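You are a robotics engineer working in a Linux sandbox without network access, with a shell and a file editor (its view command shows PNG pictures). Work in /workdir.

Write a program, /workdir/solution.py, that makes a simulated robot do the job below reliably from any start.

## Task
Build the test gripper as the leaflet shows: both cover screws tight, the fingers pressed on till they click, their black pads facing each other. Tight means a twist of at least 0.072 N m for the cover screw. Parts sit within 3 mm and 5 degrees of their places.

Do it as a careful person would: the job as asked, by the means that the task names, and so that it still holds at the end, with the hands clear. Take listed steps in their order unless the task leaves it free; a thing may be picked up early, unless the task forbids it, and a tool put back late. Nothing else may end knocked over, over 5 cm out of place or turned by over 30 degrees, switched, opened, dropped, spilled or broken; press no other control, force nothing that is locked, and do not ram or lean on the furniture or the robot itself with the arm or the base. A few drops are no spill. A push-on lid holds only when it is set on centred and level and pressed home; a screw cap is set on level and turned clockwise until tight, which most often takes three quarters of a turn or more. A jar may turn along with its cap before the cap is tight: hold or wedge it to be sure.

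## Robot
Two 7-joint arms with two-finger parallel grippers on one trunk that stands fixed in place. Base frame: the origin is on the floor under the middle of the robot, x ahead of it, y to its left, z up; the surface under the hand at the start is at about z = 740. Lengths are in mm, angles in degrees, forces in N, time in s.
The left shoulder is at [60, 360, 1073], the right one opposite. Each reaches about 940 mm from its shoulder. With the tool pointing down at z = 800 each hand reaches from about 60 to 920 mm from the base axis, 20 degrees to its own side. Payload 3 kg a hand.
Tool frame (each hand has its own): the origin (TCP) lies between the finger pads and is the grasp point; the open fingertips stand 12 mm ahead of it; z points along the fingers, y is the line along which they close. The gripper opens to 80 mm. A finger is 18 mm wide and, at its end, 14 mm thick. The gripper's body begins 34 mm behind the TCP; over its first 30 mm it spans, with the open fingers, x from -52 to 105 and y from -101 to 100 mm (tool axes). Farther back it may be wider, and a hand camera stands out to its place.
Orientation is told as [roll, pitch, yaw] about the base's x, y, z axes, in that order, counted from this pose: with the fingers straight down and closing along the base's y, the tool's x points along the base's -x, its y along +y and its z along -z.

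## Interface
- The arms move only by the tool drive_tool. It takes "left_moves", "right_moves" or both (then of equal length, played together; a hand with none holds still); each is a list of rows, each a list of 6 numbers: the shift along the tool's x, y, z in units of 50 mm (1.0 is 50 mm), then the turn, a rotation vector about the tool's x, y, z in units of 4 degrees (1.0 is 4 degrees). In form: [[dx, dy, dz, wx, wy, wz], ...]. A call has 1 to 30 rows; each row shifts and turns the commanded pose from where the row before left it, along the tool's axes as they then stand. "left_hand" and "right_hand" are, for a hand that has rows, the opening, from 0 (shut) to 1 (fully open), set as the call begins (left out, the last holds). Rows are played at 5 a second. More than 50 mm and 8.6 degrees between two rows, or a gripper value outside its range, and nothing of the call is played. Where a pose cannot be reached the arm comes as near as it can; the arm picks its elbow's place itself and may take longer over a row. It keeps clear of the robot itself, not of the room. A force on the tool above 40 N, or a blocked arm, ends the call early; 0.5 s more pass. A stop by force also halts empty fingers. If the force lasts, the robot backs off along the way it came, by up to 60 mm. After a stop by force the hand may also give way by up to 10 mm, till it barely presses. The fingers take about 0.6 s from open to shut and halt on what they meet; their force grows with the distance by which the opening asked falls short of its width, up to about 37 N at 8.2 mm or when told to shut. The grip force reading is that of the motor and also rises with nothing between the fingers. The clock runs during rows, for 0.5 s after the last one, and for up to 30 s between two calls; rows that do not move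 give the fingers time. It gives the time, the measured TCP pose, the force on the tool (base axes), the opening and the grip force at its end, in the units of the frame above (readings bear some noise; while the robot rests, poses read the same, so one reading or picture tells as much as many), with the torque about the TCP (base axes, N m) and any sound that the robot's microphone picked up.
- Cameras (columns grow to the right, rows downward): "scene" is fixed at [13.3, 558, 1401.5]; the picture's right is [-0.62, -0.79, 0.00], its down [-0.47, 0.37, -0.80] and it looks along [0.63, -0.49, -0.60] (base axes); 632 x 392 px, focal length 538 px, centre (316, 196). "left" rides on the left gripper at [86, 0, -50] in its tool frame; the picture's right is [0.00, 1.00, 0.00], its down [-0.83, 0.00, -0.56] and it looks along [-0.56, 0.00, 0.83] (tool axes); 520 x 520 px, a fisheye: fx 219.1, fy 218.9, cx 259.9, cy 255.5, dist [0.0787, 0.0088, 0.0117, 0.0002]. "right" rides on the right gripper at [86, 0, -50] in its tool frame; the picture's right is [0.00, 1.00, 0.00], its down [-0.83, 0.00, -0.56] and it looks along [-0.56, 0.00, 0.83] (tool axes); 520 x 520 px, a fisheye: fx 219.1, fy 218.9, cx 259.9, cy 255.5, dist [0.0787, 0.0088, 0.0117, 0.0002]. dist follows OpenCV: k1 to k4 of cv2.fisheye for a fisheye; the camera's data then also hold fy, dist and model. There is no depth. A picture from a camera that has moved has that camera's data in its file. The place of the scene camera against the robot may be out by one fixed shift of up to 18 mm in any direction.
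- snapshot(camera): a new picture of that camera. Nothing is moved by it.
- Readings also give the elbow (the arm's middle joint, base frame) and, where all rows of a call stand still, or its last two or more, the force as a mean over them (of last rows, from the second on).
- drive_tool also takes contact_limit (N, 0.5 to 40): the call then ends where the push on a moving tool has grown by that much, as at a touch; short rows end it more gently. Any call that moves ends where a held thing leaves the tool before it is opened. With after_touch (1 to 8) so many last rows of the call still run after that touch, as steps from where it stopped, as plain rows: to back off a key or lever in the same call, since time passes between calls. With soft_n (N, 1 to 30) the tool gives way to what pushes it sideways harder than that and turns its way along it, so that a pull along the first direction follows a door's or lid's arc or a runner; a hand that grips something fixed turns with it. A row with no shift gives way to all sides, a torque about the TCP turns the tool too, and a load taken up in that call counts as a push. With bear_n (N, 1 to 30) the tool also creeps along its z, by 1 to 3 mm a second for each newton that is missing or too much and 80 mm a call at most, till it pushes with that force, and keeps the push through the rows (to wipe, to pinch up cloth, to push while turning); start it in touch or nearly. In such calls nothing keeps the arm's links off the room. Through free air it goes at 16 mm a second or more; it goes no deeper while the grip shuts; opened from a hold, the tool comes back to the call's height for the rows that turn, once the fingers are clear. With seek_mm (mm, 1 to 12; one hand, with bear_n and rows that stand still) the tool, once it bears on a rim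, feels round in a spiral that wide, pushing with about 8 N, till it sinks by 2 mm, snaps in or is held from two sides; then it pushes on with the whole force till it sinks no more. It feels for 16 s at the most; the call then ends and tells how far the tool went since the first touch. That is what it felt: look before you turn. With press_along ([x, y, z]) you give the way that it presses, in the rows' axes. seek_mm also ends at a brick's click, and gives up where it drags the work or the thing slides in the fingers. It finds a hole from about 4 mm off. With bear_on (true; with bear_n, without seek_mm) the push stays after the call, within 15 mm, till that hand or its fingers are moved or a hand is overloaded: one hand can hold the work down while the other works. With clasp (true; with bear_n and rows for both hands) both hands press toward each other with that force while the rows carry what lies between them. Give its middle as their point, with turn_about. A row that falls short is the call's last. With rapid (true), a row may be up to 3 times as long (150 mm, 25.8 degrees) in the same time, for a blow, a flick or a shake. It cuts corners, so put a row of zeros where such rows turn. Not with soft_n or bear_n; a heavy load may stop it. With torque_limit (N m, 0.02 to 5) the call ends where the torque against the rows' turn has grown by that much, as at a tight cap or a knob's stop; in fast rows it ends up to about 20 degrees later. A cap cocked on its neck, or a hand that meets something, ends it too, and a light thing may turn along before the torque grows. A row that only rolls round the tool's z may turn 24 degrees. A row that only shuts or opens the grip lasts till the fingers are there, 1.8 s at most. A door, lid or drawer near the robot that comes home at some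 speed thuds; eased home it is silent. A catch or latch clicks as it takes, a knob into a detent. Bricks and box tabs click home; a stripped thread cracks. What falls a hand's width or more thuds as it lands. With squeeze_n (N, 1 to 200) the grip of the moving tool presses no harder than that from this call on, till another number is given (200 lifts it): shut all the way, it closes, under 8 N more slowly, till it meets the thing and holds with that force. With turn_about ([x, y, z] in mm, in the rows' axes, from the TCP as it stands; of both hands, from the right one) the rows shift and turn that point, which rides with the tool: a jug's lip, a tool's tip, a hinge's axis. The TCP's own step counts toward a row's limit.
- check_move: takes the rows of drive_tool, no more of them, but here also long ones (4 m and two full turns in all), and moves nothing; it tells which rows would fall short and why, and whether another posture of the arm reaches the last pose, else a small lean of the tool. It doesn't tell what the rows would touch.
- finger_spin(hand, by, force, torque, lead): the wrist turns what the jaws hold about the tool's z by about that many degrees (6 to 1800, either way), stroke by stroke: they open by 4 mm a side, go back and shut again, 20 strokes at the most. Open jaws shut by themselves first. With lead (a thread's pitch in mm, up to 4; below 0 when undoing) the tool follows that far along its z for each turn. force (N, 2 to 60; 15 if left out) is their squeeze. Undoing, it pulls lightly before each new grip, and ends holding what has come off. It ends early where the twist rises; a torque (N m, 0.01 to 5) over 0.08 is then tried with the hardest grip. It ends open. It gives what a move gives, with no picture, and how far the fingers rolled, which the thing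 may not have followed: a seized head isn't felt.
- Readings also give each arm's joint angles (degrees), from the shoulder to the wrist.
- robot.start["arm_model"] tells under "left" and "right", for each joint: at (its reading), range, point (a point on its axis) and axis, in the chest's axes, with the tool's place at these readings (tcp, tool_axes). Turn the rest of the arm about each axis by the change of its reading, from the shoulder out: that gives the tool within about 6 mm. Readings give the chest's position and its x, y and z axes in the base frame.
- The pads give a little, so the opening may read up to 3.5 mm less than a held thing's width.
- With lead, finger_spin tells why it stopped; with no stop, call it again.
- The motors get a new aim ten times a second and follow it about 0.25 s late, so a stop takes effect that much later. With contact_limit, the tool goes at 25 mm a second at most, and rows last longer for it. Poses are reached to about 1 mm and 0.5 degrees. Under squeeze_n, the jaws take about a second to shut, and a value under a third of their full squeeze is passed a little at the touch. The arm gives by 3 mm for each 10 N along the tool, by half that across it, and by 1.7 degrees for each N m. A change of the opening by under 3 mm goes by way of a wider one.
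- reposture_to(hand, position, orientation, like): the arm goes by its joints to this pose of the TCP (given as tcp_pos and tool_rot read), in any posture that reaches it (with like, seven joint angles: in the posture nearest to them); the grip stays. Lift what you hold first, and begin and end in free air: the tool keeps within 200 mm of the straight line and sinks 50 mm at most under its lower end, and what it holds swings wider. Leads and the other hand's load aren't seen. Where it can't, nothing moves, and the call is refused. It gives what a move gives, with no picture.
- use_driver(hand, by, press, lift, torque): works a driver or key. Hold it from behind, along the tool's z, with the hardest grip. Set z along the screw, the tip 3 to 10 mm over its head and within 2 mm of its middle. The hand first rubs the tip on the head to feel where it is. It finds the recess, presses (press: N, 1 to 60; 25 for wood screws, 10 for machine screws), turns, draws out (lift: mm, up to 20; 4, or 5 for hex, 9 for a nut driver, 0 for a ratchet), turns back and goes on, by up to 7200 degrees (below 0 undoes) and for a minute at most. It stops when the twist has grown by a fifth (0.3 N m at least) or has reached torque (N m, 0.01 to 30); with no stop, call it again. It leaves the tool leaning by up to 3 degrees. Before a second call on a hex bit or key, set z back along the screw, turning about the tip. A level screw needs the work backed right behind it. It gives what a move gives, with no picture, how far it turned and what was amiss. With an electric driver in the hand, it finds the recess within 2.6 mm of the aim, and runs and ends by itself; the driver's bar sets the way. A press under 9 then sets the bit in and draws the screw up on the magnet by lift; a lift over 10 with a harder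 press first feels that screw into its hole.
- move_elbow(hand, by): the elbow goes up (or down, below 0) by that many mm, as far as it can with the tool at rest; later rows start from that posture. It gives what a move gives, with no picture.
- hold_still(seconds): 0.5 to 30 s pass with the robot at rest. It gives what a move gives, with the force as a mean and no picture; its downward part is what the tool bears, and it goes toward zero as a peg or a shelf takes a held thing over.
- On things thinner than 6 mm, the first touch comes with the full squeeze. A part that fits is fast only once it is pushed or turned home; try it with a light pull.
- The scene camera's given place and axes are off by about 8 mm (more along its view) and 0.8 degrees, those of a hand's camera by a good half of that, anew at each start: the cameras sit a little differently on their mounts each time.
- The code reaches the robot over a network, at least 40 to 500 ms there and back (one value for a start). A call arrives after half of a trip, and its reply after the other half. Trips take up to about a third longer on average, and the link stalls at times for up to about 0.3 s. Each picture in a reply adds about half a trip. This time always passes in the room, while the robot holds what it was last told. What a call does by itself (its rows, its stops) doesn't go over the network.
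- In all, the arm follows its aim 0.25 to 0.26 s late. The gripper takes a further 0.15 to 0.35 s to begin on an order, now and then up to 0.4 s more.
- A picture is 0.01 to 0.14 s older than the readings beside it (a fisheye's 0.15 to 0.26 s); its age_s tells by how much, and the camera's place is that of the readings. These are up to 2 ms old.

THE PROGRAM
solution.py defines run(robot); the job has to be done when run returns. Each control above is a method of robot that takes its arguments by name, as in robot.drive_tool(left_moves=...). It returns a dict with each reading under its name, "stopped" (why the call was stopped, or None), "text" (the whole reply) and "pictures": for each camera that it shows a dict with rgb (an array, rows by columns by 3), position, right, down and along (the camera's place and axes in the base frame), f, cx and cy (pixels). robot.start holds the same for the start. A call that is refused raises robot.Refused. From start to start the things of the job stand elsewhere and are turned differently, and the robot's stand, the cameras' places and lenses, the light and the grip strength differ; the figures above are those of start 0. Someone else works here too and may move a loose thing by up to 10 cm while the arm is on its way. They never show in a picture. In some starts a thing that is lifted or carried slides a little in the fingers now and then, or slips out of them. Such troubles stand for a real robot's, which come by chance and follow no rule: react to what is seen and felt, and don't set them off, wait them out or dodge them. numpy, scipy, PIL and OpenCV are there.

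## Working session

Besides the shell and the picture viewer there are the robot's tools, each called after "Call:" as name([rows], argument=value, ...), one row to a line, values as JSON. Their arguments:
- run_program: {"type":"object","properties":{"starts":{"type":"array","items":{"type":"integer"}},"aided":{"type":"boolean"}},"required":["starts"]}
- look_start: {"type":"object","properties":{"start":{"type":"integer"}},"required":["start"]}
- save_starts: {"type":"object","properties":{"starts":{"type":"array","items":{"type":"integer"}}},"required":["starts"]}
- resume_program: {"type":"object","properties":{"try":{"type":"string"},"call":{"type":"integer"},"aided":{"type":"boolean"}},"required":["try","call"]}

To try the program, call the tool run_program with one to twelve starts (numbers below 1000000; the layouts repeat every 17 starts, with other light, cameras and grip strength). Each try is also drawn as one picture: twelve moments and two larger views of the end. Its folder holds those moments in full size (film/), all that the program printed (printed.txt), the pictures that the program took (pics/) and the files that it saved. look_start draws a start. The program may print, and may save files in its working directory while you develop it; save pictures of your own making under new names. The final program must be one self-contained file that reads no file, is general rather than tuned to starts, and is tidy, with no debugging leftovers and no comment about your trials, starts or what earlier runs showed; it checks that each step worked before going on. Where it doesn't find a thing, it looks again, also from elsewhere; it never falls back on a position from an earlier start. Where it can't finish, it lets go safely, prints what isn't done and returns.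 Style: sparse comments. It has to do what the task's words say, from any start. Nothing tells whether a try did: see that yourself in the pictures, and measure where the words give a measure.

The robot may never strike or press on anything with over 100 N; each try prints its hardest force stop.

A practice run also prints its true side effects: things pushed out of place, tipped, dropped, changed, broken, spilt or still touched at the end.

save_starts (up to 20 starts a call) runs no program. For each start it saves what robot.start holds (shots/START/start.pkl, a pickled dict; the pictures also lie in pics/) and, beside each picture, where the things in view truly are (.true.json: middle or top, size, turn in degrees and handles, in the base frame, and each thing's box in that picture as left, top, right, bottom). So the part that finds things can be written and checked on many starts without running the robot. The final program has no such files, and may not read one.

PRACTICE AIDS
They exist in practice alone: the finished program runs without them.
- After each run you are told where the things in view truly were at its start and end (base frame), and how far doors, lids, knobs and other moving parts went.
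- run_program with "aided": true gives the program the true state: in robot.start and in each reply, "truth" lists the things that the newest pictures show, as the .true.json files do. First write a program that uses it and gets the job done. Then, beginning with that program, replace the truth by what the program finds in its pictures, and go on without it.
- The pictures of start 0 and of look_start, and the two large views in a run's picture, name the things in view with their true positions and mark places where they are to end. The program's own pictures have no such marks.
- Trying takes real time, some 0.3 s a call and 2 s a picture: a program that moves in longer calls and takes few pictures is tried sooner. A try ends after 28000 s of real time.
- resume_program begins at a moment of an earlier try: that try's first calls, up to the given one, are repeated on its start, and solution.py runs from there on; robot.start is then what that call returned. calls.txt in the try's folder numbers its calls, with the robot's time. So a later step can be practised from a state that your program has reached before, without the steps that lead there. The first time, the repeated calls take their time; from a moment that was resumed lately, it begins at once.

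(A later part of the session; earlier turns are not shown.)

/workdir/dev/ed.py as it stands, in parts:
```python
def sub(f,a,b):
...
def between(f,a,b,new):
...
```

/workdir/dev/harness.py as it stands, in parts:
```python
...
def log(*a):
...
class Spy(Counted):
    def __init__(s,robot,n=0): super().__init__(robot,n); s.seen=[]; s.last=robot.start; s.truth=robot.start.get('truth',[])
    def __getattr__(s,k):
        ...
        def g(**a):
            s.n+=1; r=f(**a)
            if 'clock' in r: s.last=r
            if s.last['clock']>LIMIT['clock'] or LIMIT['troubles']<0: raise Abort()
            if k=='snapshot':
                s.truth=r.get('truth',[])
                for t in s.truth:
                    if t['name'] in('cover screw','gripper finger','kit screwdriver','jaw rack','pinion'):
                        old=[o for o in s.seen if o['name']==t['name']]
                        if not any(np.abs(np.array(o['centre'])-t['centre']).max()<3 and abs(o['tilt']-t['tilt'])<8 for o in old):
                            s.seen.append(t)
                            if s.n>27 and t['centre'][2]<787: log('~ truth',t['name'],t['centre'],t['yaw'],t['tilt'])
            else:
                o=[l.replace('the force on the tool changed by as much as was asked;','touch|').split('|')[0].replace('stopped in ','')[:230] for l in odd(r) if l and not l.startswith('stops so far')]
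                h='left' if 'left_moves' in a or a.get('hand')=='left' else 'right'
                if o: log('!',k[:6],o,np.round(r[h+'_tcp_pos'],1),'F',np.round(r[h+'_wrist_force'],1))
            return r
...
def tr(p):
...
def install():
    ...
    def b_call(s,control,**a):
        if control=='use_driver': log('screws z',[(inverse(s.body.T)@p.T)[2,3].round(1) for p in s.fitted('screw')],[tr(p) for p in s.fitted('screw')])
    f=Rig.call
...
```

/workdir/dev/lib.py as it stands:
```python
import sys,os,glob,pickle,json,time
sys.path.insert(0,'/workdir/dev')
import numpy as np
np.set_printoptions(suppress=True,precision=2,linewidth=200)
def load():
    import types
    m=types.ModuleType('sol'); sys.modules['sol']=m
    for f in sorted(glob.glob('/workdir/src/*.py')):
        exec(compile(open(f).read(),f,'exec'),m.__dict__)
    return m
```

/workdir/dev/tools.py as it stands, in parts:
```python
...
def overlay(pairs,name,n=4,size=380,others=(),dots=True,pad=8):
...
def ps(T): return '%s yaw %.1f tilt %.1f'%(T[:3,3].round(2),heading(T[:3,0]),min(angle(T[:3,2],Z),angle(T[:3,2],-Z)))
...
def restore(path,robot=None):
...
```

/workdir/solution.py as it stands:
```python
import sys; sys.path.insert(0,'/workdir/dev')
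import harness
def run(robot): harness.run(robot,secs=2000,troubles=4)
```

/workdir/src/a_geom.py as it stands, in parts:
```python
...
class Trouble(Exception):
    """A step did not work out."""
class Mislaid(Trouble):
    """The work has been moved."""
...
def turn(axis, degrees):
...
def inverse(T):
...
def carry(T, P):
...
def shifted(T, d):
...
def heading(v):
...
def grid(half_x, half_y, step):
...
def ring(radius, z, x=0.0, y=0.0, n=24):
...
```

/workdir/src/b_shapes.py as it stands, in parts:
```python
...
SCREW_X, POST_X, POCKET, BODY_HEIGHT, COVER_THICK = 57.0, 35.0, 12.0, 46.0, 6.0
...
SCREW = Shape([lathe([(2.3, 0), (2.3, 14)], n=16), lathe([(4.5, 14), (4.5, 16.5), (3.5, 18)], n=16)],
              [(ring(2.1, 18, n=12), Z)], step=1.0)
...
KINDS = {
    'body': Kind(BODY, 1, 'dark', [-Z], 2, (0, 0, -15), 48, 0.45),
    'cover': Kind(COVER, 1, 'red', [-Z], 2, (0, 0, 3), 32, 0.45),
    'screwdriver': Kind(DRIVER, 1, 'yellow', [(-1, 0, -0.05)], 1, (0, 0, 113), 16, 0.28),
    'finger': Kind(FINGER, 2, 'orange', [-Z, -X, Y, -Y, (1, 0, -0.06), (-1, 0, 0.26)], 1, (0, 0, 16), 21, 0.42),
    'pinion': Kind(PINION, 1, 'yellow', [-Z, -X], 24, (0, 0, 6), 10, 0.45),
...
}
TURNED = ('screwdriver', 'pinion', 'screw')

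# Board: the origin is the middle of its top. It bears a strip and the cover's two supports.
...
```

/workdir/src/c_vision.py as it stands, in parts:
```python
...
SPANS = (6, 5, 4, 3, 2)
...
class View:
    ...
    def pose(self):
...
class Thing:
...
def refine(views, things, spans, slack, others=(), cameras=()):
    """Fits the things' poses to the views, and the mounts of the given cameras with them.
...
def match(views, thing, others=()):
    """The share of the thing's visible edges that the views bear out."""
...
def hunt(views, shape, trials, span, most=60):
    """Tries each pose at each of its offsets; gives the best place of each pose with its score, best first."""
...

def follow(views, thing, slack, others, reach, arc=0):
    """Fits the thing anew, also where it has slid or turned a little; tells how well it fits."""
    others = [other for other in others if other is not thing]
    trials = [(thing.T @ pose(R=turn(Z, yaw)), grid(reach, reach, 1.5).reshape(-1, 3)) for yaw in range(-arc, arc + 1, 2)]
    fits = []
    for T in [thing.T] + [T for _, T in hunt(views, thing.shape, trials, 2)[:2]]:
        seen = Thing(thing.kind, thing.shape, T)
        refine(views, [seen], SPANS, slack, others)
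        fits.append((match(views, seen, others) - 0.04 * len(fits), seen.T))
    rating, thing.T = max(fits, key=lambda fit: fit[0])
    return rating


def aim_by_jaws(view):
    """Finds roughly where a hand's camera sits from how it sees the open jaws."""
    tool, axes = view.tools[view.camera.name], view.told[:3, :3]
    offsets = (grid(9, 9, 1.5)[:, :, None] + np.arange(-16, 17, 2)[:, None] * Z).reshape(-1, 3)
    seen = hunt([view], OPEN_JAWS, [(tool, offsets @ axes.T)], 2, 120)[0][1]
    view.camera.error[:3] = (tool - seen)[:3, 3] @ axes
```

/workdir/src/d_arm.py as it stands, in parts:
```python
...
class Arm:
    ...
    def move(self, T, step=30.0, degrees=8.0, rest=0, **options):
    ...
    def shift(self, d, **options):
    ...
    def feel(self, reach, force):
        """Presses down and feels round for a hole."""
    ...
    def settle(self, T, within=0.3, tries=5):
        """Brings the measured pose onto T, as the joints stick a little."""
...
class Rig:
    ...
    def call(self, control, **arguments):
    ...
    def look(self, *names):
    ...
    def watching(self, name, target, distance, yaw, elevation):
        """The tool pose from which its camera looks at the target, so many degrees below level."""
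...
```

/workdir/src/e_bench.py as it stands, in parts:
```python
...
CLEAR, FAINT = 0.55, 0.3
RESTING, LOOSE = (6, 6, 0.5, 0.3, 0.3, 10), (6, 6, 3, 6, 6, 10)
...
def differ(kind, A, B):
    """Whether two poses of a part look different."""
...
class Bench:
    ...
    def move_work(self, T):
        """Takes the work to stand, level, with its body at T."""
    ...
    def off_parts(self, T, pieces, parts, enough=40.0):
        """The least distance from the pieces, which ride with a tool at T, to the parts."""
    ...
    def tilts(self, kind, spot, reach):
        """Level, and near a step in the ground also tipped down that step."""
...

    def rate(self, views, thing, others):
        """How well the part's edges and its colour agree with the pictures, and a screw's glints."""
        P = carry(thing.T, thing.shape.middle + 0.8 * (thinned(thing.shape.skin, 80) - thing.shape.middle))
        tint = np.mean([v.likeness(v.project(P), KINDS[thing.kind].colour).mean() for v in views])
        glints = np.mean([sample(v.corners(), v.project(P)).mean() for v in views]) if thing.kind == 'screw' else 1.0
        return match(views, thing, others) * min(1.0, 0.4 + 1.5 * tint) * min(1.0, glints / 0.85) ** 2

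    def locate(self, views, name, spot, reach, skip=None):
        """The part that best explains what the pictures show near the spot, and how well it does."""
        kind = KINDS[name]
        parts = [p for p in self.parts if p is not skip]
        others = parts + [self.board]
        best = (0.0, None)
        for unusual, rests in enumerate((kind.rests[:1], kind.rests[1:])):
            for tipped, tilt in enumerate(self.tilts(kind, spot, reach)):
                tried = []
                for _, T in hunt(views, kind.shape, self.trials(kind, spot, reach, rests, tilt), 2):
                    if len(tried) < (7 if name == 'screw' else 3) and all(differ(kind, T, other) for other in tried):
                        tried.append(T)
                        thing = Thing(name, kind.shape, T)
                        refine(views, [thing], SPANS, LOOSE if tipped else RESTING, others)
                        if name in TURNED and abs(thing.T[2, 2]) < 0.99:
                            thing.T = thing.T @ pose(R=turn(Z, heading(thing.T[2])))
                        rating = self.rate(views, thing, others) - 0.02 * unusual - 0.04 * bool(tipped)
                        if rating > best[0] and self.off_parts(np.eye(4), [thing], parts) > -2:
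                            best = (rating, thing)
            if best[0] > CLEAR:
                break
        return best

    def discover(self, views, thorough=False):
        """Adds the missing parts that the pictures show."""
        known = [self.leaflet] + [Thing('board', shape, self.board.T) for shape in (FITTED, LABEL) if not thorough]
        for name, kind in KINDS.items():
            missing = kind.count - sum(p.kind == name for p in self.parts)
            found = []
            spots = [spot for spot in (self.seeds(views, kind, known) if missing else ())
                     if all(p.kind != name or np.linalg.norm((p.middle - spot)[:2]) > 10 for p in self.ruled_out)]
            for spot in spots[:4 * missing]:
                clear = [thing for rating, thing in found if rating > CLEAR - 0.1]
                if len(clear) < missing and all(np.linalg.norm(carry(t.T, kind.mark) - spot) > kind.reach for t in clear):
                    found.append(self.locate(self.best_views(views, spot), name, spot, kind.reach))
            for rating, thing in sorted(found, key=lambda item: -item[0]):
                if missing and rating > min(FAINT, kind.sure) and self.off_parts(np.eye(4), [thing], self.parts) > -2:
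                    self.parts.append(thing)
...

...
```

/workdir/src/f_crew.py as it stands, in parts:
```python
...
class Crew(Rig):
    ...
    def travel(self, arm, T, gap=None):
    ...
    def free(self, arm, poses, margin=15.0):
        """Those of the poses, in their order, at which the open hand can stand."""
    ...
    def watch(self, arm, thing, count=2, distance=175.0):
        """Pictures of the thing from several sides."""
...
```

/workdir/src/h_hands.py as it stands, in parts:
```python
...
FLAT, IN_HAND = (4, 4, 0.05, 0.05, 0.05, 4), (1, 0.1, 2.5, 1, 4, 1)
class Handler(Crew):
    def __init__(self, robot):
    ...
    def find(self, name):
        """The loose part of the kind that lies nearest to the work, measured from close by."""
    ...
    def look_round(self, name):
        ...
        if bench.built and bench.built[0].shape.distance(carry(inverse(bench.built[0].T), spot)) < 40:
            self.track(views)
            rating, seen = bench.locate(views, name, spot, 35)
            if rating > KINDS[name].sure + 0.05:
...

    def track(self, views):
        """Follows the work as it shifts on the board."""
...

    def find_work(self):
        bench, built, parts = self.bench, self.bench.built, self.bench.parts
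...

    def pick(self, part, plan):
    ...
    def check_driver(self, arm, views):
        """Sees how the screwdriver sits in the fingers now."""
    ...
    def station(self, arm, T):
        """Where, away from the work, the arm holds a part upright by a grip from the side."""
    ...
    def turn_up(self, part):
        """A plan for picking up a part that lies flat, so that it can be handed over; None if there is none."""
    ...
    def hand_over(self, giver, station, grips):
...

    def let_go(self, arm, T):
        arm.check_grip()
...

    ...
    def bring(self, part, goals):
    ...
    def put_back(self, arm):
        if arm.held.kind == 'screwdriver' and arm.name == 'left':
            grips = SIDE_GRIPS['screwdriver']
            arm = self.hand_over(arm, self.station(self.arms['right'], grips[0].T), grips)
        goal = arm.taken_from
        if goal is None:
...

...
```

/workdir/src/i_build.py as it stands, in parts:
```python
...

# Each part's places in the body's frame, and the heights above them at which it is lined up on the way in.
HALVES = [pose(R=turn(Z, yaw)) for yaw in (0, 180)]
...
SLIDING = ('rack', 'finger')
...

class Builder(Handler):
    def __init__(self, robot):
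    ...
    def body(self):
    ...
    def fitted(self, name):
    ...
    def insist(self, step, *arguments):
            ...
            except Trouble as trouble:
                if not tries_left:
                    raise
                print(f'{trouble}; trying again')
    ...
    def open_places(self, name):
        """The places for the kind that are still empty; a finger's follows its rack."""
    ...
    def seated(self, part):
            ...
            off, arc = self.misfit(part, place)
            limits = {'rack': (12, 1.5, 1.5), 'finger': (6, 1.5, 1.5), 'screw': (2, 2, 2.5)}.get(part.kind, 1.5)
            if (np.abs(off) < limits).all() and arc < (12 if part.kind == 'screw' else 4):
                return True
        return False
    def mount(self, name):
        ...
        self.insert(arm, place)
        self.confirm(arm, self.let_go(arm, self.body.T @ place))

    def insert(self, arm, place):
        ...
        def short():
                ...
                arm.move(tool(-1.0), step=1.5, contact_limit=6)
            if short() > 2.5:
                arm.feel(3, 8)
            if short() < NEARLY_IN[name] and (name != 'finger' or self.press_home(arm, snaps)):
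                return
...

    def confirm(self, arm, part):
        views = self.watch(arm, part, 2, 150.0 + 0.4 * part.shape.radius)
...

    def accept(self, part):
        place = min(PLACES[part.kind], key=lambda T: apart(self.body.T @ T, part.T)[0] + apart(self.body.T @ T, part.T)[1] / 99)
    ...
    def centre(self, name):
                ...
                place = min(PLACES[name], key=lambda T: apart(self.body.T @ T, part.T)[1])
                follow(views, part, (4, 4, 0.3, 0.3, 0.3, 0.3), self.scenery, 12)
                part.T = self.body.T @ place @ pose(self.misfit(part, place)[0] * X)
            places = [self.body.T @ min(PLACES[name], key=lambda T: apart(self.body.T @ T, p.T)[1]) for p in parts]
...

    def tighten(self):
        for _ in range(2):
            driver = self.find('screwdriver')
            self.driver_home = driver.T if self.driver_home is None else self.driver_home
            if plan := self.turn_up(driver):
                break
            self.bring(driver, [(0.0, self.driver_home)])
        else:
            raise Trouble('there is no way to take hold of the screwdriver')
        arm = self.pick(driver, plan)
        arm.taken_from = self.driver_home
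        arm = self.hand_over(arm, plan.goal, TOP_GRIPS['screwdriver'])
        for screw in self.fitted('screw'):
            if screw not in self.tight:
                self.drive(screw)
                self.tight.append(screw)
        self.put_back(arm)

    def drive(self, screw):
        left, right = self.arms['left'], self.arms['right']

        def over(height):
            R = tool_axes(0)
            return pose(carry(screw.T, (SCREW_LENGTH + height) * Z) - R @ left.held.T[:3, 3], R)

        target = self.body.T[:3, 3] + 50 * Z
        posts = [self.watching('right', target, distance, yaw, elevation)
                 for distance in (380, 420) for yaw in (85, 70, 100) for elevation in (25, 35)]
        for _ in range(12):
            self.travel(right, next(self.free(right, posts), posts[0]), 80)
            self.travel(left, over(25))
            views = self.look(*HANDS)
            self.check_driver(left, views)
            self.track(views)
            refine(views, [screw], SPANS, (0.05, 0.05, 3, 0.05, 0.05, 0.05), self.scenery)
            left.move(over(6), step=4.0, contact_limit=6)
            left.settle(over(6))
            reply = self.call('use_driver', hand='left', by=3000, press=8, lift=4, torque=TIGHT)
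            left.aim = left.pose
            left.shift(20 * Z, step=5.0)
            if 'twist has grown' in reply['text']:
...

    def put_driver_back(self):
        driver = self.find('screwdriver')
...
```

```bash
cd /workdir; for s in 0 1 2 8; do echo START $s; grep -E "felt|inserted|seated|slide|centred" runs/026_start$s/log.txt | cut -c1-150; ls runs/026_start$s/d; done; cat dev/tools.py | head -60
```

```text
START 0
 108  187   inserted [ 0.23 -0.08  0.53] yaw 0.1 tilt 0.3 F [ 0.3  0.  -0.5]
 117  201   seated True pinion [-0.3 -0.3  0.6] 1.1 m 0.70 err [-0.3 -0.5  1.2] true yaw 85 tilt 0
 142  240   inserted [-0.34  0.79 -0.3 ] yaw 0.0 tilt 0.1 F [-1.3  0.4  2.1]
 150  254   seated True rack [ 0.3  0.4 -0.4] 0.4 m 0.64 err [ 0.1 -0.4 -0.3] true yaw 180 tilt 0
 159  269 centred [np.float64(34.8)] ['err [ 0.1 -0.   0.1] true yaw 180 tilt 0']
 187  318   inserted [ 0.18 -0.45 -0.45] yaw 0.3 tilt 0.2 F [ 0.5 -0.1  1.2]
 195  331   seated True rack [ 0.8 -0.1 -0.4] 0.5 m 0.70 err [ 0.3 -0.2 -0.4] true yaw 0 tilt 0
 204  347 centred [np.float64(35.0), np.float64(-34.2)] ['err [0.4 0.  0.1] true yaw 180 tilt 0', 'err [0.1 0.1 0.1] true yaw 0 tilt 0']
 238  403   inserted [-0.38 -0.31 -0.58] yaw -0.1 tilt 0.1 F [ 1.  -0.4 -0.5]
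 246  416   seated True cover [ 0.2 -0.5 -0.2] 0.4 m 0.78 err [ 0.   0.1 -0.1] true yaw 0 tilt 0
 275  467   inserted [0.2  0.16 0.53] yaw 0.1 tilt 0.1 F [0.2 0.4 0.3]
 283  479   seated True screw [ 0.2 -0.1  0.8] 1.9 m 0.62 err [ 0.2 -0.   0.8] true yaw 47 tilt 0
 317  532   inserted [-0.35 -0.46  0.83] yaw -0.1 tilt 0.2 F [-0.3 -0.5  0. ]
 325  545   seated True screw [0.5 0.  1.4] 0.2 m 0.55 err [ 0.2 -0.1  1.4] true yaw -151 tilt 0
 601 1298   slide rack [1.8 0.  0. ]
 623 1331 centred [np.float64(35.2), np.float64(-35.0)] ['err [ 0.8 -0.   0.1] true yaw 176 tilt 0', 'err [-0.4  0.3  0.1] true yaw -4 tilt 0']
 655 1378   inserted [-0.4  -0.39 -0.45] yaw -0.3 tilt 0.4 F [ 0.3 -0.1  1.9]
 664 1391   seated True finger [-0.1  0.4 -0.6] 1.9 m 0.63 err [-0.1  0.1 -0.5] true yaw 175 tilt 0
 695 1441   inserted [ 1.03 -0.62 -0.61] yaw 0.3 tilt 0.0 F [-0.7 -0.4  1.3]
 704 1454   seated True finger [-0.  -0.8 -0. ] 1.0 m 0.62 err [-0.2 -0.3  0. ] true yaw -4 tilt 0
 713 1469 centred [np.float64(35.3), np.float64(-34.8)] ['err [0.3 0.1 0.1] true yaw 176 tilt 0', 'err [-0.1  0.7  0.1] true yaw -4 tilt 0']
START 1
 109  194   inserted [-0.19  0.03 -0.  ] yaw 0.1 tilt 0.2 F [-0.6 -0.7  0.5]
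 118  209   seated True pinion [-0.3  0.6  0.1] 0.4 m 0.65 err [-0.2  0.1  0.8] true yaw 33 tilt 0
 150  259   inserted [-0.03  0.48 -0.97] yaw -0.1 tilt 0.2 F [-1.1 -3.2  2.5]
 158  273   seated True rack [-0.3  0.5 -0.3] 0.7 m 0.74 err [-0.3  0.4 -0.3] true yaw 30 tilt 0
 167  290 centred [np.float64(-35.2)] ['err [-0.6  0.   0.2] true yaw 30 tilt 0']
 198  343   inserted [-0.71  0.31 -0.53] yaw -0.3 tilt 0.4 F [-0.6  2.1  2.8]
 206  357   seated True rack [-1.2  0.1 -0.4] 0.6 m 0.73 err [-0.2 -0.2 -0.1] true yaw -150 tilt 0
 217  382 centred [np.float64(-35.2), np.float64(35.9)] ['err [-0.2 -0.   0.2] true yaw 30 tilt 0', 'err [-0.3 -0.1  0.2] true yaw -150 tilt 0']
 257  450     felt [ 0.5 -0.8 -5.2] [-0.3 -0.3  0.8]
 257  450   inserted [ 0.18 -0.06 -0.73] yaw -0.2 tilt 0.4 F [-0.3 -0.3  0.8]
 265  464   seated True cover [ 0.1  0.3 -0.4] 0.4 m 0.81 err [-0.1 -0.1 -0.2] true yaw -150 tilt 0
 303  528     felt [ 1.6 -1.8 -3.2] [1.1 1.8 0.3]
 303  528   inserted [ 1.2  -1.27  0.24] yaw 0.1 tilt 0.6 F [1.1 1.8 0.3]
 311  542   seated True screw [0.2 0.4 0.3] 2.0 m 0.61 err [-0.7  0.1  0.5] true yaw 120 tilt 0
 387  680     felt [-0.7  1.5 -6. ] [ 0.1 -1.   0.7]
 387  680   inserted [-1.26 -0.16  2.94] yaw -0.2 tilt 0.2 F [ 0.1 -1.   0.7]
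 395  694   seated False screw [ 2.   0.1 -0.2] 1.8 m 0.46 err [-0.2 -0.8 -2. ] true yaw 42 tilt 18
 420  749   seated False screw [-7.5 -1.3  8.7] 48.3 m 0.29 err [1.5 2.1 3.9] true yaw 42 tilt 18
 442  789     felt [-2.8 -2.9 -8.3] [ 0.1 -0.3  0.6]
 442  789   inserted [-2.47 -1.27 -0.17] yaw -0.2 tilt 0.4 F [ 0.1 -0.3  0.6]
 474  856   seated False screw [16.8  0.4 10.7] 81.4 m 0.22 err [-0.1 -0.4  1.2] true yaw 31 tilt 79
 505  916   inserted [ 0.84  0.18 -0.56] yaw 0.1 tilt 0.1 F [-1.  -0.9 -0.3]
 513  930   seated True screw [ 0.4 -0.2  0.2] 0.6 m 0.61 err [-0.4 -0.1  0.4] true yaw 29 tilt 0
0420_loc.pkl
START 2
 132  232   inserted [-0.23  0.13  0.17] yaw 0.0 tilt 0.0 F [ 0.  -0.1  0.4]
 141  246   seated True pinion [0.  0.2 0.5] 1.4 m 0.74 err [0.5 0.4 1.1] true yaw 136 tilt 0
 172  289   inserted [ 0.61 -0.26 -0.11] yaw 0.1 tilt 0.3 F [0.4 2.2 3. ]
 180  302   seated True rack [ 1.2 -0.5  0.2] 1.6 m 0.69 err [ 0.5 -0.3 -0.1] true yaw 0 tilt 0
 190  324 centred [np.float64(33.7)] ['err [0.6 0.6 0.1] true yaw 0 tilt 0']
 219  368   inserted [ 1.82 -0.43 -0.46] yaw -0.1 tilt 0.2 F [-0.2  0.2  0.7]
 227  383   seated True rack [ 1.4 -0.7 -0. ] 0.6 m 0.67 err [0.7 0.3 0.2] true yaw -180 tilt 0
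 236  399   slide rack [1.4 0.  0. ]
 245  415   slide rack [1.4 0.  0. ]
 267  451 centred [np.float64(34.0), np.float64(-35.4)] ['err [0.  0.5 0.1] true yaw 0 tilt 0', 'err [0.4 0.5 0.1] true yaw 179 tilt 0']
 295  496   inserted [-0.44 -0.28 -0.4 ] yaw -0.1 tilt 0.1 F [-0.4 -0.1 -0.7]
 303  509   seated True cover [-0.3 -0.1 -0.1] 0.4 m 0.77 err [-0.2  0.3  0. ] true yaw 0 tilt 0
 334  556   inserted [-0.5   0.21  0.7 ] yaw -0.1 tilt 0.1 F [-0.7  0.   0. ]
 342  568   seated True screw [ 0.3 -0.3  1.1] 0.5 m 0.65 err [ 0.4 -0.2  1.2] true yaw 14 tilt 0
 374  616   inserted [0.41 0.29 0.57] yaw -0.2 tilt 0.1 F [-1.1 -0.7  3.4]
 382  628   seated True screw [-1.1 -0.3 -0.2] 0.3 m 0.58 err [-0.8 -0.2 -0.1] true yaw 48 tilt 0
 583 1243 centred [np.float64(34.3), np.float64(-35.1)] ['err [0.  0.2 0.1] true yaw 1 tilt 0', 'err [ 0.4 -0.6  0.1] true yaw 180 tilt 0']
 614 1286   inserted [ 0.09  0.16 -0.25] yaw -0.3 tilt 0.2 F [0.  1.6 2.6]
 623 1301   seated True finger [ 0.8  0.5 -0.3] 0.9 m 0.69 err [-0.3 -0.1 -0.2] true yaw -180 tilt 0
 667 1386   inserted [-0.01  0.53 -0.24] yaw 0.1 tilt 0.3 F [-0.1 -0.9  1.2]
 676 1398   seated True finger [-0.6  0.8  0.1] 0.8 m 0.65 err [0.7 0.1 0.2] true yaw 0 tilt 0
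 685 1413 centred [np.float64(-34.8), np.float64(35.0)] ['err [0.2 0.4 0.1] true yaw -180 tilt 0', 'err [-0.1 -0.1  0.1] true yaw 0 tilt 0']
0085_loc.pkl
START 8
 107  169   inserted [ 0.48  0.18 -0.36] yaw -0.1 tilt 0.2 F [ 0.8  0.  -0.5]
 116  181   seated True pinion [ 0.5 -0.   0.6] 1.9 m 0.68 err [ 0.4 -0.2  1.3] true yaw -118 tilt 0
 146  226   inserted [-0.98 -0.44 -0.22] yaw -0.1 tilt 0.3 F [-1.   0.8  3.7]
 154  238   seated True rack [-0.  -0.3  0.2] 0.4 m 0.71 err [0.1 0.2 0.4] true yaw -180 tilt 0
 163  252 centred [np.float64(35.1)] ['err [ 0.4 -0.1  0.2] true yaw -180 tilt 0']
 188  288   inserted [-0.09 -0.38  0.23] yaw 0.0 tilt 0.2 F [-0.1 -0.2  0.2]
 196  300   seated True rack [-0.6 -0.4  0.5] 1.3 m 0.71 err [0.2 0.2 0.2] true yaw 0 tilt 0
 205  314 centred [np.float64(35.2), np.float64(-35.3)] ['err [ 0.4 -0.3  0.2] true yaw -180 tilt 0', 'err [-0.1  0.8  0.2] true yaw 0 tilt 0']
 237  377     felt [-0.7 -4.6 -3.9] [-2.1 -0.6  0.7]
 237  377   inserted [-0.59 -5.28 -0.85] yaw -1.4 tilt 0.2 F [-2.1 -0.6  0.7]
 291  478   seated True cover [ 0.4  0.3 -0.5] 0.4 m 0.16 err [-0.4  0.2 -0.3] true yaw 178 tilt 0
 324  526   inserted [0.11 0.05 1.12] yaw 0.2 tilt 0.1 F [-0.8 -0.5 -0.8]
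 332  537   seated True screw [-0.4  0.3  0.2] 2.0 m 0.59 err [-0.7 -0.1  0.4] true yaw 88 tilt 0
 368  586   inserted [-0.64 -0.62  1.18] yaw -0.0 tilt 0.1 F [-2.2 -2.2  4.5]
 376  598   seated True screw [ 0.  -0.4  0.7] 0.9 m 0.56 err [0.4 0.6 0.9] true yaw -36 tilt 0
 639 1294   slide rack [2.1 0.  0. ]
 661 1324 centred [np.float64(34.0), np.float64(-34.8)] ['err [-0.5 -0.4  0.2] true yaw 171 tilt 0', 'err [0.1 0.5 0.2] true yaw -9 tilt 0']
 694 1374   inserted [ 0.25 -0.38  0.2 ] yaw -0.0 tilt 0.3 F [-0.9  0.1  0.7]
 703 1386   seated True finger [-0.6 -0.8 -0.3] 1.3 m 0.65 err [ 0.2 -0.3 -0.1] true yaw -9 tilt 0
 735 1434   inserted [ 0.17  0.52 -0.29] yaw -0.4 tilt 0.1 F [-0.5 -0.6  1. ]
 744 1446   seated True finger [ 0.3  0.2 -0.1] 0.9 m 0.67 err [0.5 0.2 0.1] true yaw 170 tilt 0
 753 1460 centred [np.float64(-35.2), np.float64(33.9)] ['err [0.1 0.5 0.2] true yaw -9 tilt 0', 'err [0.8 0.5 0.2] true yaw 170 tilt 0']
from lib import *
sol=load(); globals().update({k:v for k,v in sol.__dict__.items() if not k.startswith("__")})
def overlay(pairs,name,n=4,size=380,others=(),dots=True,pad=8):
    ims=[]
    for v,t in pairs:
        sh,uv,nn=outline(v,t,others); c=v.project(carry(t.place(v),t.shape.middle)); h=(np.abs(uv-c).max() if len(uv) else 60)+pad; s=size/2/h
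        m=cv2.warpAffine(v.rgb,np.array([[s,0,size/2-s*c[0]],[0,s,size/2-s*c[1]]]),(size,size),flags=cv2.INTER_CUBIC)
        m=(255*(m/255.)**0.7).astype(np.uint8)
        if dots:
            for p in (uv-c)*s+size/2: cv2.circle(m,(int(p[0]*16),int(p[1]*16)),12,(0,255,255),-1,cv2.LINE_AA,4)
        ims.append(m[::-1,::-1])
    tile(ims,name,n)
def tile(ims,name,n):
    ims=list(ims); n=min(n,len(ims))
    while len(ims)%n: ims.append(ims[0]*0)
    cv2.imwrite(name,np.vstack([np.hstack(ims[k:k+n]) for k in range(0,len(ims),n)])[:,:,::-1])
def ortho(v,T,w,h,res,grid=10):
    u=(np.arange(int(w/res))-(w/res-1)/2)*res; y=(np.arange(int(h/res))-(h/res-1)/2)*res
    P=T[:3,3]+u[None,:,None]*T[:3,0]-y[:,None,None]*T[:3,1]
    uv=v.project(P).astype(np.float32); m=cv2.remap(v.rgb,uv,None,cv2.INTER_CUBIC); m=(255*(m/255.)**0.7).astype(np.uint8)
    H,W=m.shape[:2]
    if grid:
        for k in range(-40,41):
            for j in range(-40,41): cv2.circle(m,(int(W/2+k*grid/res),int(H/2+j*grid/res)),1,(255,0,0) if k*j else (0,0,255),-1)
    return m
def ps(T): return '%s yaw %.1f tilt %.1f'%(T[:3,3].round(2),heading(T[:3,0]),min(angle(T[:3,2],Z),angle(T[:3,2],-Z)))
def pack(v): return dict(pic=dict(rgb=v.rgb,f=v.focal[0],fy=v.focal[1],cx=v.centre[0],cy=v.centre[1],dist=v.fisheye,model='fisheye' if v.fisheye is not None else None),cam=(v.camera.name,v.camera.mount,v.camera.error.copy()),tools=v.tools,gaps=v.gaps)
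def unpack(ds,cams=None):
    cams={} if cams is None else cams; out=[]
    for d in ds:
        n,m,e=d['cam']; c=cams.setdefault(n,Camera(n,m)); c.error=e; out.append(View(d['pic'],c,d['tools'],d['gaps']))
    return out
def odd(state): return [l for l in state['text'].split('\n') if not any(l.startswith(p) for p in ('left_','right_','chest','clock','truth','left joints','right joints'))]
def from_truth(t):
    c=np.array(t['centre']);R=turn(Z,t['yaw'])
    k,S,o={'gripper body':('body',BODY,[0,0,20.3]),'pinion':('pinion',PINION,[0,0,-5.5]),'red cover':('cover',COVER,[0,0,-3]),'jaw rack':('rack',RACK,[-19.5,0,-17]),'gripper finger':('finger',FINGER,[-1.25,0,-33]),'cover screw':('screw',SCREW,[0,0,-9])}.get(t['name'],(None,)*3)
    return k and Thing(k,S,pose(c+R@o,R))
class Counted:
    def __init__(s,robot,n=0): s.r=robot; s.n=n; s.start=robot.start; s.Refused=robot.Refused
    def __getattr__(s,k):
        f=getattr(s.r,k)
        def g(**a):
            s.n+=1; return f(**a)
        return g
class _P(pickle.Pickler):
    def persistent_id(s,o):
        if isinstance(o,Counted): return 'robot'
        if isinstance(o,Shape):
            for k,v in sol.__dict__.items():
                if v is o: return k
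    def reducer_override(s,o):
        if isinstance(o,View): o.slopes=None; o.maps={}
        return NotImplemented
def keep(name,obj,n=None):
    with open(name+'.pkl','wb') as f: _P(f).dump(obj)
    if n is not None: print('CHECKPOINT',name,'call',n)
def restore(path,robot=None):
    class U(pickle.Unpickler):
        def persistent_load(s,k): return robot if k=='robot' else getattr(sol,k)
    return U(open(path,'rb')).load()ls: cannot access 'runs/026_start0/d': No such file or directory
ls: cannot access 'runs/026_start8/d': No such file or directory
```

```bash
cd /workdir/dev; cat ed.py lib.py; cat > /tmp/e.py <<'EOF'
from ed import *
sub('src/b_shapes.py', '''TURNED = ('screwdriver', 'pinion', 'screw')
''', '''TURNED, SLIDING = ('screwdriver', 'pinion', 'screw'), ('rack', 'finger')

# Each part's places in the body's frame; a screw's is where it drops in, before it is turned.
HALVES = [pose(R=turn(Z, yaw)) for yaw in (0, 180)]
PLACES = {'pinion': [pose((0, 0, -POCKET))], 'rack': [half @ pose((-POST_X, 0, -POCKET)) for half in HALVES],
          'cover': [pose()], 'screw': [half @ pose((SCREW_X, 0, -3)) for half in HALVES],
          'finger': [half @ pose((-POST_X, 0, 7)) for half in HALVES]}
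''')
between('src/i_build.py', "# Each part's places in the body's frame", "class Builder", '''# The heights above its place at which a part is lined up on the way in, and how far short of it it counts as in.
STAGES = {'pinion': (15,), 'rack': (15,), 'cover': (26, 8), 'screw': (12,), 'finger': (19,)}
NEARLY_IN = {'pinion': 6, 'rack': 8, 'cover': 2.5, 'screw': 2.1, 'finger': 11}

# The driver's tip, over the body's top: where it is offered to a screw, and where it is in a screw that is home.
OFFERED, SUNK, TIGHT = 19.5, 8.2, 0.2


''')
between('src/c_vision.py', 'def follow(', 'def aim_by_jaws', '''def follow(views, thing, slack, others, trials):
    """Fits the thing anew, from where it was and from the best of the trials; tells how well it fits."""
    others = [other for other in others if other is not thing]
    fits = []
    for T in [thing.T] + [T for _, T in hunt(views, thing.shape, trials, 2)[:3]]:
        seen = Thing(thing.kind, thing.shape, T)
        refine(views, [seen], SPANS, slack, others)
        fits.append((match(views, seen, others) - 0.04 * bool(fits), seen.T))
    rating, thing.T = max(fits, key=lambda fit: fit[0])
    return rating


''')
sub('src/e_bench.py', '''    def rate(self''', '''    def in_place(self, name, spot):
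        """The ways in which a part could sit in one of its places near the spot, or a screw lean there."""
        places = [body.T @ T for body in self.built[:1] for T in PLACES.get(name, ())]
        leans = [np.eye(3)] + [turn(axis, 16) for axis in ring(1, 0, n=8) if name == 'screw']
        offsets = grid(12 if name in SLIDING else 1.5, 1.5, 1.5).reshape(-1, 1, 3) + np.arange(-4.5, 5, 1.5)[:, None] * Z
        return [(T @ pose(R=R), offsets.reshape(-1, 3) @ T[:3, :3].T) for T in places for R in leans
                if np.linalg.norm((carry(T, KINDS[name].mark) - spot)[:2]) < 30]

    def rate(self''')
between('src/e_bench.py', "        best = (0.0, None)\n", "    def discover", '''        groups = [(self.in_place(name, spot), LOOSE, 0.0, [p for p in parts if p.kind == name])]
        groups += [(self.trials(kind, spot, reach, rests, tilt), LOOSE if tipped else RESTING,
                    0.02 * unusual + 0.04 * bool(tipped), parts)
                   for unusual, rests in enumerate((kind.rests[:1], kind.rests[1:]))
                   for tipped, tilt in enumerate(self.tilts(kind, spot, reach))]
        best = (0.0, None)
        for k, (trials, slack, doubt, solid) in enumerate(groups):
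            if best[0] > CLEAR and k > len(groups) // 2:
                break
            tried = []
            for _, T in hunt(views, kind.shape, trials, 2):
                if len(tried) < (7 if name == 'screw' else 3) and all(differ(kind, T, other) for other in tried):
                    tried.append(T)
                    thing = Thing(name, kind.shape, T)
                    refine(views, [thing], SPANS, slack, others)
                    if name in TURNED and abs(thing.T[2, 2]) < 0.99:
                        thing.T = thing.T @ pose(R=turn(Z, heading(thing.T[2])))
                    rating = self.rate(views, thing, others) - doubt
                    if rating > best[0] and self.off_parts(np.eye(4), [thing], solid) > -2:
                        best = (rating, thing)
        return best

''')
EOF
python /tmp/e.py; grep -n "between" -A6 ed.py | head; sed -n 1,20p ../src/i_build.py
cat > /tmp/t.py <<'EOF'
import sys; sys.path.insert(0,'/workdir/dev')
from tools import *
b,views,name,spot,reach,skip=restore('/workdir/runs/026_start1/d/0420_loc.pkl')
r,t=b.locate(views,name,spot,reach,skip); print(r,ps(t.T),ps(inverse(b.built[0].T)@t.T),t.middle)
out=[]
for sc,T in hunt(views,SCREW,b.in_place('screw',spot),2):
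    th=Thing('screw',SCREW,T); o=[p for p in b.scenery if p is not skip]; refine(views,[th],SPANS,LOOSE,o); print('%.2f %.2f %.2f'%(sc,match(views,th,o),b.rate(views,th,o)),ps(inverse(b.built[0].T)@T),'|',ps(inverse(b.built[0].T)@th.T))
overlay([(v,t) for v in views],'/tmp/o.png',3,others=[p for p in b.scenery if p is not skip],pad=14)
EOF
python /tmp/t.py
```

```text
def sub(f,a,b):
    f='/workdir/'+f; s=open(f).read(); assert s.count(a)==1,(f,a,s.count(a)); open(f,'w').write(s.replace(a,b))
def between(f,a,b,new):
    f='/workdir/'+f; s=open(f).read(); assert s.count(a)==1,(f,a,s.count(a)); i=s.index(a); j=s.index(b,i) if b else len(s); open(f,'w').write(s[:i]+new+s[j:])
import sys,os,glob,pickle,json,time
sys.path.insert(0,'/workdir/dev')
import numpy as np
np.set_printoptions(suppress=True,precision=2,linewidth=200)
def load():
    import types
    m=types.ModuleType('sol'); sys.modules['sol']=m
    for f in sorted(glob.glob('/workdir/src/*.py')):
        exec(compile(open(f).read(),f,'exec'),m.__dict__)
    return m
3:def between(f,a,b,new):
4-    f='/workdir/'+f; s=open(f).read(); assert s.count(a)==1,(f,a,s.count(a)); i=s.index(a); j=s.index(b,i) if b else len(s); open(f,'w').write(s[:i]+new+s[j:])


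# ---------------------------------------------------------------- the job

# Each part's places in the body's frame, and the heights above them at which it is lined up on the way in.
HALVES = [pose(R=turn(Z, yaw)) for yaw in (0, 180)]
PLACES = {'pinion': [pose((0, 0, -POCKET))], 'rack': [half @ pose((-POST_X, 0, -POCKET)) for half in HALVES],
          'cover': [pose()], 'screw': [half @ pose((SCREW_X, 0, -3)) for half in HALVES],
          'finger': [half @ pose((-POST_X, 0, 7)) for half in HALVES]}
STAGES = {'pinion': (15,), 'rack': (15,), 'cover': (26, 8), 'screw': (12,), 'finger': (19,)}
SLIDING = ('rack', 'finger')
NEARLY_IN = {'pinion': 6, 'rack': 8, 'cover': 2.5, 'screw': 4, 'finger': 11}
SCREW_HOME, SCREW_LENGTH, TIGHT = -8.0, 18.0, 0.2


class Builder(Handler):
    def __init__(self, robot):
        super().__init__(robot)
        self.tight, self.driver_home = [], None

0.3268720822145032 [419.35  15.45 801.91] yaw 29.8 tilt 48.3 [-49.47   1.29   5.72] yaw 0.9 tilt 48.3 [413.51  12.11 807.89]Traceback (most recent call last):
  File "/tmp/e.py", line 1, in <module>
    from ed import *
ModuleNotFoundError: No module named 'ed'
Traceback (most recent call last):
  File "/tmp/t.py", line 6, in <module>
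    for sc,T in hunt(views,SCREW,b.in_place('screw',spot),2):
                                 ^^^^^^^^^^
AttributeError: 'Bench' object has no attribute 'in_place'
```

```bash
cd /workdir/dev; PYTHONPATH=. python /tmp/e.py; python /tmp/t.py
```

```text
0.5968911494317091 [413.98  11.47 796.42] yaw 27.8 tilt 18.6 [-56.09   0.41   0.23] yaw -1.2 tilt 18.6 [411.44  10.13 804.95]
0.34 0.60 0.60 [-57.   0.   0.] yaw 180.0 tilt 16.0 | [-56.09   0.41   0.23] yaw 179.8 tilt 18.6
0.29 0.55 0.55 [-58.5  -1.5   0. ] yaw -178.9 tilt 16.0 | [-58.28  -2.13  -0.09] yaw -178.6 tilt 14.7
0.18 0.32 0.32 [-57.   -1.5  -7.5] yaw 180.0 tilt 0.0 | [-57.14  -1.63  -8.25] yaw 179.4 tilt 1.4
0.18 0.44 0.44 [-57.    1.5  -1.5] yaw 178.9 tilt 16.0 | [-56.19   2.67  -0.85] yaw 177.3 tilt 19.0
0.18 0.30 0.28 [-57.    1.5  -7.5] yaw 180.0 tilt 16.0 | [-55.71   1.84  -7.65] yaw 177.8 tilt 18.0
0.16 0.33 0.33 [-58.5   1.5  -7.5] yaw -178.9 tilt 16.0 | [-59.1    0.05  -7.57] yaw -178.5 tilt 15.0
0.13 0.20 0.09 [-57.    1.5   1.5] yaw 178.9 tilt 16.0 | [-57.8    1.39   1.92] yaw 178.2 tilt 18.0
0.11 0.26 0.25 [-58.5  -1.5  -7.5] yaw 180.0 tilt 16.0 | [-59.52  -2.33  -7.35] yaw -179.8 tilt 17.7
0.11 0.19 0.12 [-58.5   1.5  -4.5] yaw 180.0 tilt 16.0 | [-58.01   1.94  -3.  ] yaw -176.5 tilt 17.1
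```

View /tmp/o.png

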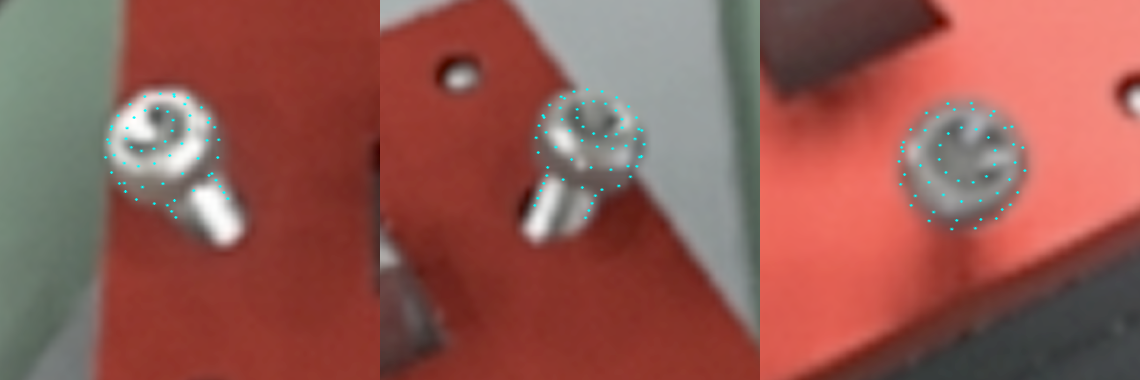

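```bash
cd /workdir/dev; cat > /tmp/e.py <<'EOF'
from ed import *
between('src/h_hands.py','    def track(self','    def find_work','''    def track(self, views, least=0.45):
        """Follows the work as it shifts on the board."""
        built = self.bench.built
        anchor = next((p for p in built if p.kind == 'cover'), built[0])
        seen = Thing(anchor.kind, anchor.shape, anchor.T)
        trials = [(anchor.T @ pose(R=turn(Z, yaw)), grid(15, 15, 1.5).reshape(-1, 3)) for yaw in range(-12, 13, 2)]
        if follow(views, seen, FLAT, [p for p in self.scenery if p is not anchor], trials) < least:
            raise Mislaid('the work is not where it was')
        self.bench.move_work(seen.T @ inverse(anchor.T) @ built[0].T)

''')
sub('src/h_hands.py','''            self.track(views)
            rating, seen''','''            self.track(views, FAINT)
            rating, seen''')
sub('src/i_build.py','''            limits = {'rack': (12, 1.5, 1.5), 'finger': (6, 1.5, 1.5), 'screw': (2, 2, 2.5)}.get(part.kind, 1.5)
            if (np.abs(off) < limits).all() and arc < (12 if part.kind == 'screw' else 4):
''','''            if part.kind == 'screw':
                off[2] = max(off[2] - 0.5, 0)
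            limits = {'rack': (12, 1.5, 1.5), 'finger': (6, 1.5, 1.5)}.get(part.kind, 1.5)
            if (np.abs(off) < limits).all() and arc < (7 if part.kind == 'screw' else 4):
''')
sub('src/i_build.py','''        self.confirm(arm, self.let_go(arm, self.body.T @ place))
''','''        self.bench.move_work(shifted(self.body.T, (arm.load - self.body.T @ place)[:3, 3]))
        self.confirm(arm, self.let_go(arm, self.body.T @ place), place)
''')
sub('src/i_build.py','''            if short() > 2.5:
                arm.feel(3, 8)
''','''            if short() > 2.1:
                arm.feel(3, 8)
            if name == 'screw' and 2.1 < short() < 5:
                arm.feel(2, 8)
''')
between('src/i_build.py','    def confirm(self','    def accept','''    def confirm(self, arm, part, place):
        views = self.watch(arm, part, 2, 150.0 + 0.4 * part.shape.radius)
        self.track(views, FAINT)
        part.T = self.body.T @ place
        rating = follow(views, part, (3, 3, 3, 4, 4, 4), self.scenery, self.bench.in_place(part.kind, part.middle))
        if rating < 0.42 or not self.seated(part):
            self.bench.parts.remove(part)
            self.lost_near = part.middle
            raise Trouble(f'the {part.kind} does not sit in its place')
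        self.accept(part)

''')
sub('src/i_build.py','''                follow(views, part, (4, 4, 0.3, 0.3, 0.3, 0.3), self.scenery, 12)
''','''                trials = [(part.T, np.arange(-12, 13, 1.5)[:, None] * part.T[:3, 0])]
                follow(views, part, (4, 4, 0.3, 0.3, 0.3, 0.3), self.scenery, trials)
''')
between('src/i_build.py','    def tighten(self','    def put_driver_back','''    def tighten(self):
        for screw in self.doubtful:
            self.bench.built.remove(screw)
        self.doubtful = []
        while self.open_places('screw'):
            self.mount('screw')
        for _ in range(2):
            driver = self.find('screwdriver')
            self.driver_home = driver.T if self.driver_home is None else self.driver_home
            if plan := self.turn_up(driver):
                break
            self.bring(driver, [(0.0, self.driver_home)])
        else:
            raise Trouble('there is no way to take hold of the screwdriver')
        arm = self.pick(driver, plan)
        arm.taken_from = self.driver_home
        arm = self.hand_over(arm, plan.goal, TOP_GRIPS['screwdriver'])
        for screw in self.fitted('screw'):
            if screw not in self.tight:
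                self.drive(screw)
                self.tight.append(screw)
        self.put_back(arm)

    def size_up(self, screw):
        """Holds the driver over the screw, and sees how it sits in the fingers and where the work stands."""
        left, right = self.arms['left'], self.arms['right']
        posts = [self.watching('right', self.body.T[:3, 3] + 50 * Z, distance, yaw, elevation)
                 for distance in (380, 420) for yaw in (85, 70, 100) for elevation in (25, 35)]
        self.travel(right, next(self.free(right, posts), posts[0]), 80)
        self.travel(left, self.offering(screw, 20))
        views = self.look(*HANDS)
        self.check_driver(left, views)
        self.track(views)

    def offering(self, screw, above=0.0):
        tip = (*screw.T[:2, 3], self.body.T[2, 3] + OFFERED + above)
        return pose(tip - DOWN @ self.arms['left'].held.T[:3, 3], DOWN)

    def drive(self, screw):
        left, misses = self.arms['left'], 0
        self.size_up(screw)
        for _ in range(12):
            crept = left.held.T[:3, 3] - (0, 0, TOP_GRIPS['screwdriver'][0].T[2, 3])
            if misses == 2 or abs(crept[2]) > 7 or np.linalg.norm(crept) > 22:
                self.hand_over(self.hand_back(left), self.station(self.arms['right']), TOP_GRIPS['screwdriver'])
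                self.size_up(screw)
            left.move(self.offering(screw), step=4.0, contact_limit=6)
            left.settle(self.offering(screw))
            report = self.call('use_driver', hand='left', by=3000, press=8, lift=4, torque=TIGHT)['text']
            left.aim = stop = left.pose
            left.shift(20 * Z, step=5.0)
            self.size_up(screw)
            if 'twist has grown' in report and (stop @ left.held.T)[2, 3] < self.body.T[2, 3] + SUNK + 2:
                return
            misses += 'stopped' in report
            if misses > 3:
                break
        self.doubtful.append(screw)
        raise Trouble('a screw does not get tight')

''')
sub('src/i_build.py','self.tight, self.driver_home = [], None','self.tight, self.doubtful, self.driver_home = [], [], None')
EOF
PYTHONPATH=. python /tmp/e.py; grep -h "use_driver" -A3 ../runs/026_start1/calls.txt | head -20; ls ../runs/026_start1 | head -30; grep -n "station" ../src/*.py
```

```text
606 1143.0 s use_driver
607 1144.6 s drive_tool
608 1146.0 s drive_tool
609 1152.6 s drive_tool
--
618 1228.0 s use_driver
619 1229.6 s drive_tool
620 1231.1 s drive_tool
621 1237.8 s drive_tool
--
631 1313.0 s use_driver
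632 1314.5 s drive_tool
633 1315.9 s drive_tool
634 1322.7 s drive_tool
--
644 1394.7 s use_driver
645 1396.2 s drive_tool
646 1397.7 s drive_tool
647 1398.8 s drive_tool
--
calls.txt
d
film
film.png
log.txt
o
pics
printed.txt
solution.py
step00.pkl
step01.pkl
step02.pkl
step03.pkl
step04.pkl
step05.pkl
step06.pkl
step07.pkl
step08.pkl
step09.pkl
../src/h_hands.py:124:    def station(self, arm, T):
../src/h_hands.py:132:        plans = [choose(self.bench, [arm], part, [(0.0, self.station(arm, grip.T))], 95, [grip])
../src/h_hands.py:137:    def hand_over(self, giver, station, grips):
../src/h_hands.py:139:        giving = [Thing(p.kind, p.shape, giver.bringing(station) @ p.T) for p in hand_parts(None, giver.gap)]
../src/h_hands.py:140:        grip = min(grips, key=lambda g: taker.strain([station @ g.T])[0]
../src/h_hands.py:141:                   - self.bench.off_parts(station @ g.T, hand_parts(None, g.width + 18), giving, 10))
../src/h_hands.py:143:        self.travel(giver, giver.bringing(station))
../src/h_hands.py:145:        self.travel(taker, station @ grip.T @ pose((0, 0, -75)), 80)
../src/h_hands.py:147:            giver.settle(giver.bringing(station))
../src/h_hands.py:151:            T = pose(T[:3, 3], swing(Z, T[:3, 2]) @ station[:3, :3])
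../src/h_hands.py:204:            arm = self.hand_over(arm, self.station(self.arms['right'], grips[0].T), grips)
../src/i_build.py:241:                self.hand_over(self.hand_back(left), self.station(self.arms['right']), TOP_GRIPS['screwdriver'])
```

```bash
cd /workdir/dev; cat > /tmp/e.py <<'EOF'
from ed import *
between('src/h_hands.py','    def let_go(self','    def let_go(self','') if False else None
sub('src/h_hands.py','''    def let_go(self''','''    def pass_driver(self, giver):
        """The right hand holds the screwdriver from the side, the left one from behind."""
        station = self.station(self.arms['right'], SIDE_GRIPS['screwdriver'][0].T)
        return self.hand_over(giver, station, (TOP_GRIPS if giver.name == 'right' else SIDE_GRIPS)['screwdriver'])

    def let_go(self''')
sub('src/h_hands.py','''            grips = SIDE_GRIPS['screwdriver']
            arm = self.hand_over(arm, self.station(self.arms['right'], grips[0].T), grips)
''','''            arm = self.pass_driver(arm)
''')
sub('src/i_build.py',"arm = self.hand_over(arm, plan.goal, TOP_GRIPS['screwdriver'])","arm = self.pass_driver(arm)")
between('src/i_build.py','    def drive(self','    def put_driver_back','''    def drive(self, screw):
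        """Turns the screw till it has twice refused to go on, with its head down on the cover."""
        left, misses, refusals = self.arms['left'], 0, 0
        self.size_up(screw)
        for _ in range(14):
            crept = left.held.T[:3, 3] - TOP_GRIPS['screwdriver'][0].T[:3, 3]
            if misses % 3 == 2 or abs(crept[2]) > 7 or np.linalg.norm(crept) > 22:
                self.pass_driver(self.pass_driver(left))
                self.size_up(screw)
                misses += misses % 3 == 2
            left.move(self.offering(screw), step=4.0, contact_limit=6)
            left.settle(self.offering(screw))
            reply = self.call('use_driver', hand='left', by=3000, press=8, lift=4, torque=TIGHT)
            left.aim = stop = left.pose
            left.shift(20 * Z, step=5.0)
            self.size_up(screw)
            if 'twist has grown' in reply['text'] and (stop @ left.held.T)[2, 3] < self.body.T[2, 3] + SUNK + 2:
                if refusals and reply['turned'] < 45:
                    return
                refusals += 1
            elif reply['turned'] < 90:
                misses += 1
            if misses > 4:
                break
        self.doubtful.append(screw)
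        raise Trouble('a screw does not get tight')

''')
sub('src/i_build.py','''                if not tries_left:
''','''                if not tries_left or self.state['clock'] > PATIENCE:
''')
sub('src/i_build.py','OFFERED, SUNK, TIGHT = 19.5, 8.2, 0.2\n','OFFERED, SUNK = 19.5, 8.2\nTIGHT, PATIENCE = 0.2, 5400.0\n')
sub('dev/harness.py',"""log('screws z',[(inverse(s.body.T)@p.T)[2,3].round(1) for p in s.fitted('screw')],[tr(p) for p in s.fitted('screw')])""","""log('screws',[tr(p) for p in s.fitted('screw')])""")
sub('dev/harness.py',"""                if o: log('!',k[:6]""","""                if k=='use_driver' and not hasattr(s,'keys'): s.keys=1; log([x for x in r if not x.startswith(('left','right'))],r.get('stopped'))
                if o: log('!',k[:6]""")
sub('dev/harness.py',"super().__init__(robot,n); s.seen=[];","super().__init__(robot,n); s.seen=[]; s.keys=None;")
sub('dev/harness.py',"not hasattr(s,'keys')","not s.keys")
EOF
PYTHONPATH=. python /tmp/e.py; grep -rn "turned" ../runs/01[2-9]*/printed.txt | head -5; grep -rn "\['turned'\]\|keys()" ../runs/*/solution.py | head
```

```text
../runs/012_start3/printed.txt:2:0 314 407.2 turned [559.9 -56.7 816.1] F [ 4.2  0.7 -1. ] T [ 0.    0.02 -0.02] gap 8.0 22.6 ['stops so far: 1, the hardest at 40 N']
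../runs/012_start3/printed.txt:3:1 316 411.0 turned [560.1 -56.7 815.7] F [ 0.9 -0.5  0.2] T [-0.01 -0.01  0.02] gap 8.0 22.9 ['stops so far: 1, the hardest at 40 N']
../runs/012_start3/printed.txt:4:2 318 414.8 turned [559.6 -57.7 816.5] F [-0.3 -3.5  0.7] T [ 0.01  0.02 -0.01] gap 8.0 22.7 ['stops so far: 1, the hardest at 40 N']
../runs/012_start3/printed.txt:7:3 324 421.6 turned [559.2 -57.6 815.1] F [-0.4  1.6  0.4] T [0.   0.03 0.  ] gap 8.1 23.3 ['stops so far: 1, the hardest at 40 N']
../runs/012_start3/printed.txt:8:4 326 425.5 turned [558.9 -58.6 815.1] F [-4.1 -1.   0.3] T [ 0.02 -0.02  0.04] gap 7.9 23.5 ['stops so far: 1, the hardest at 40 N']
```

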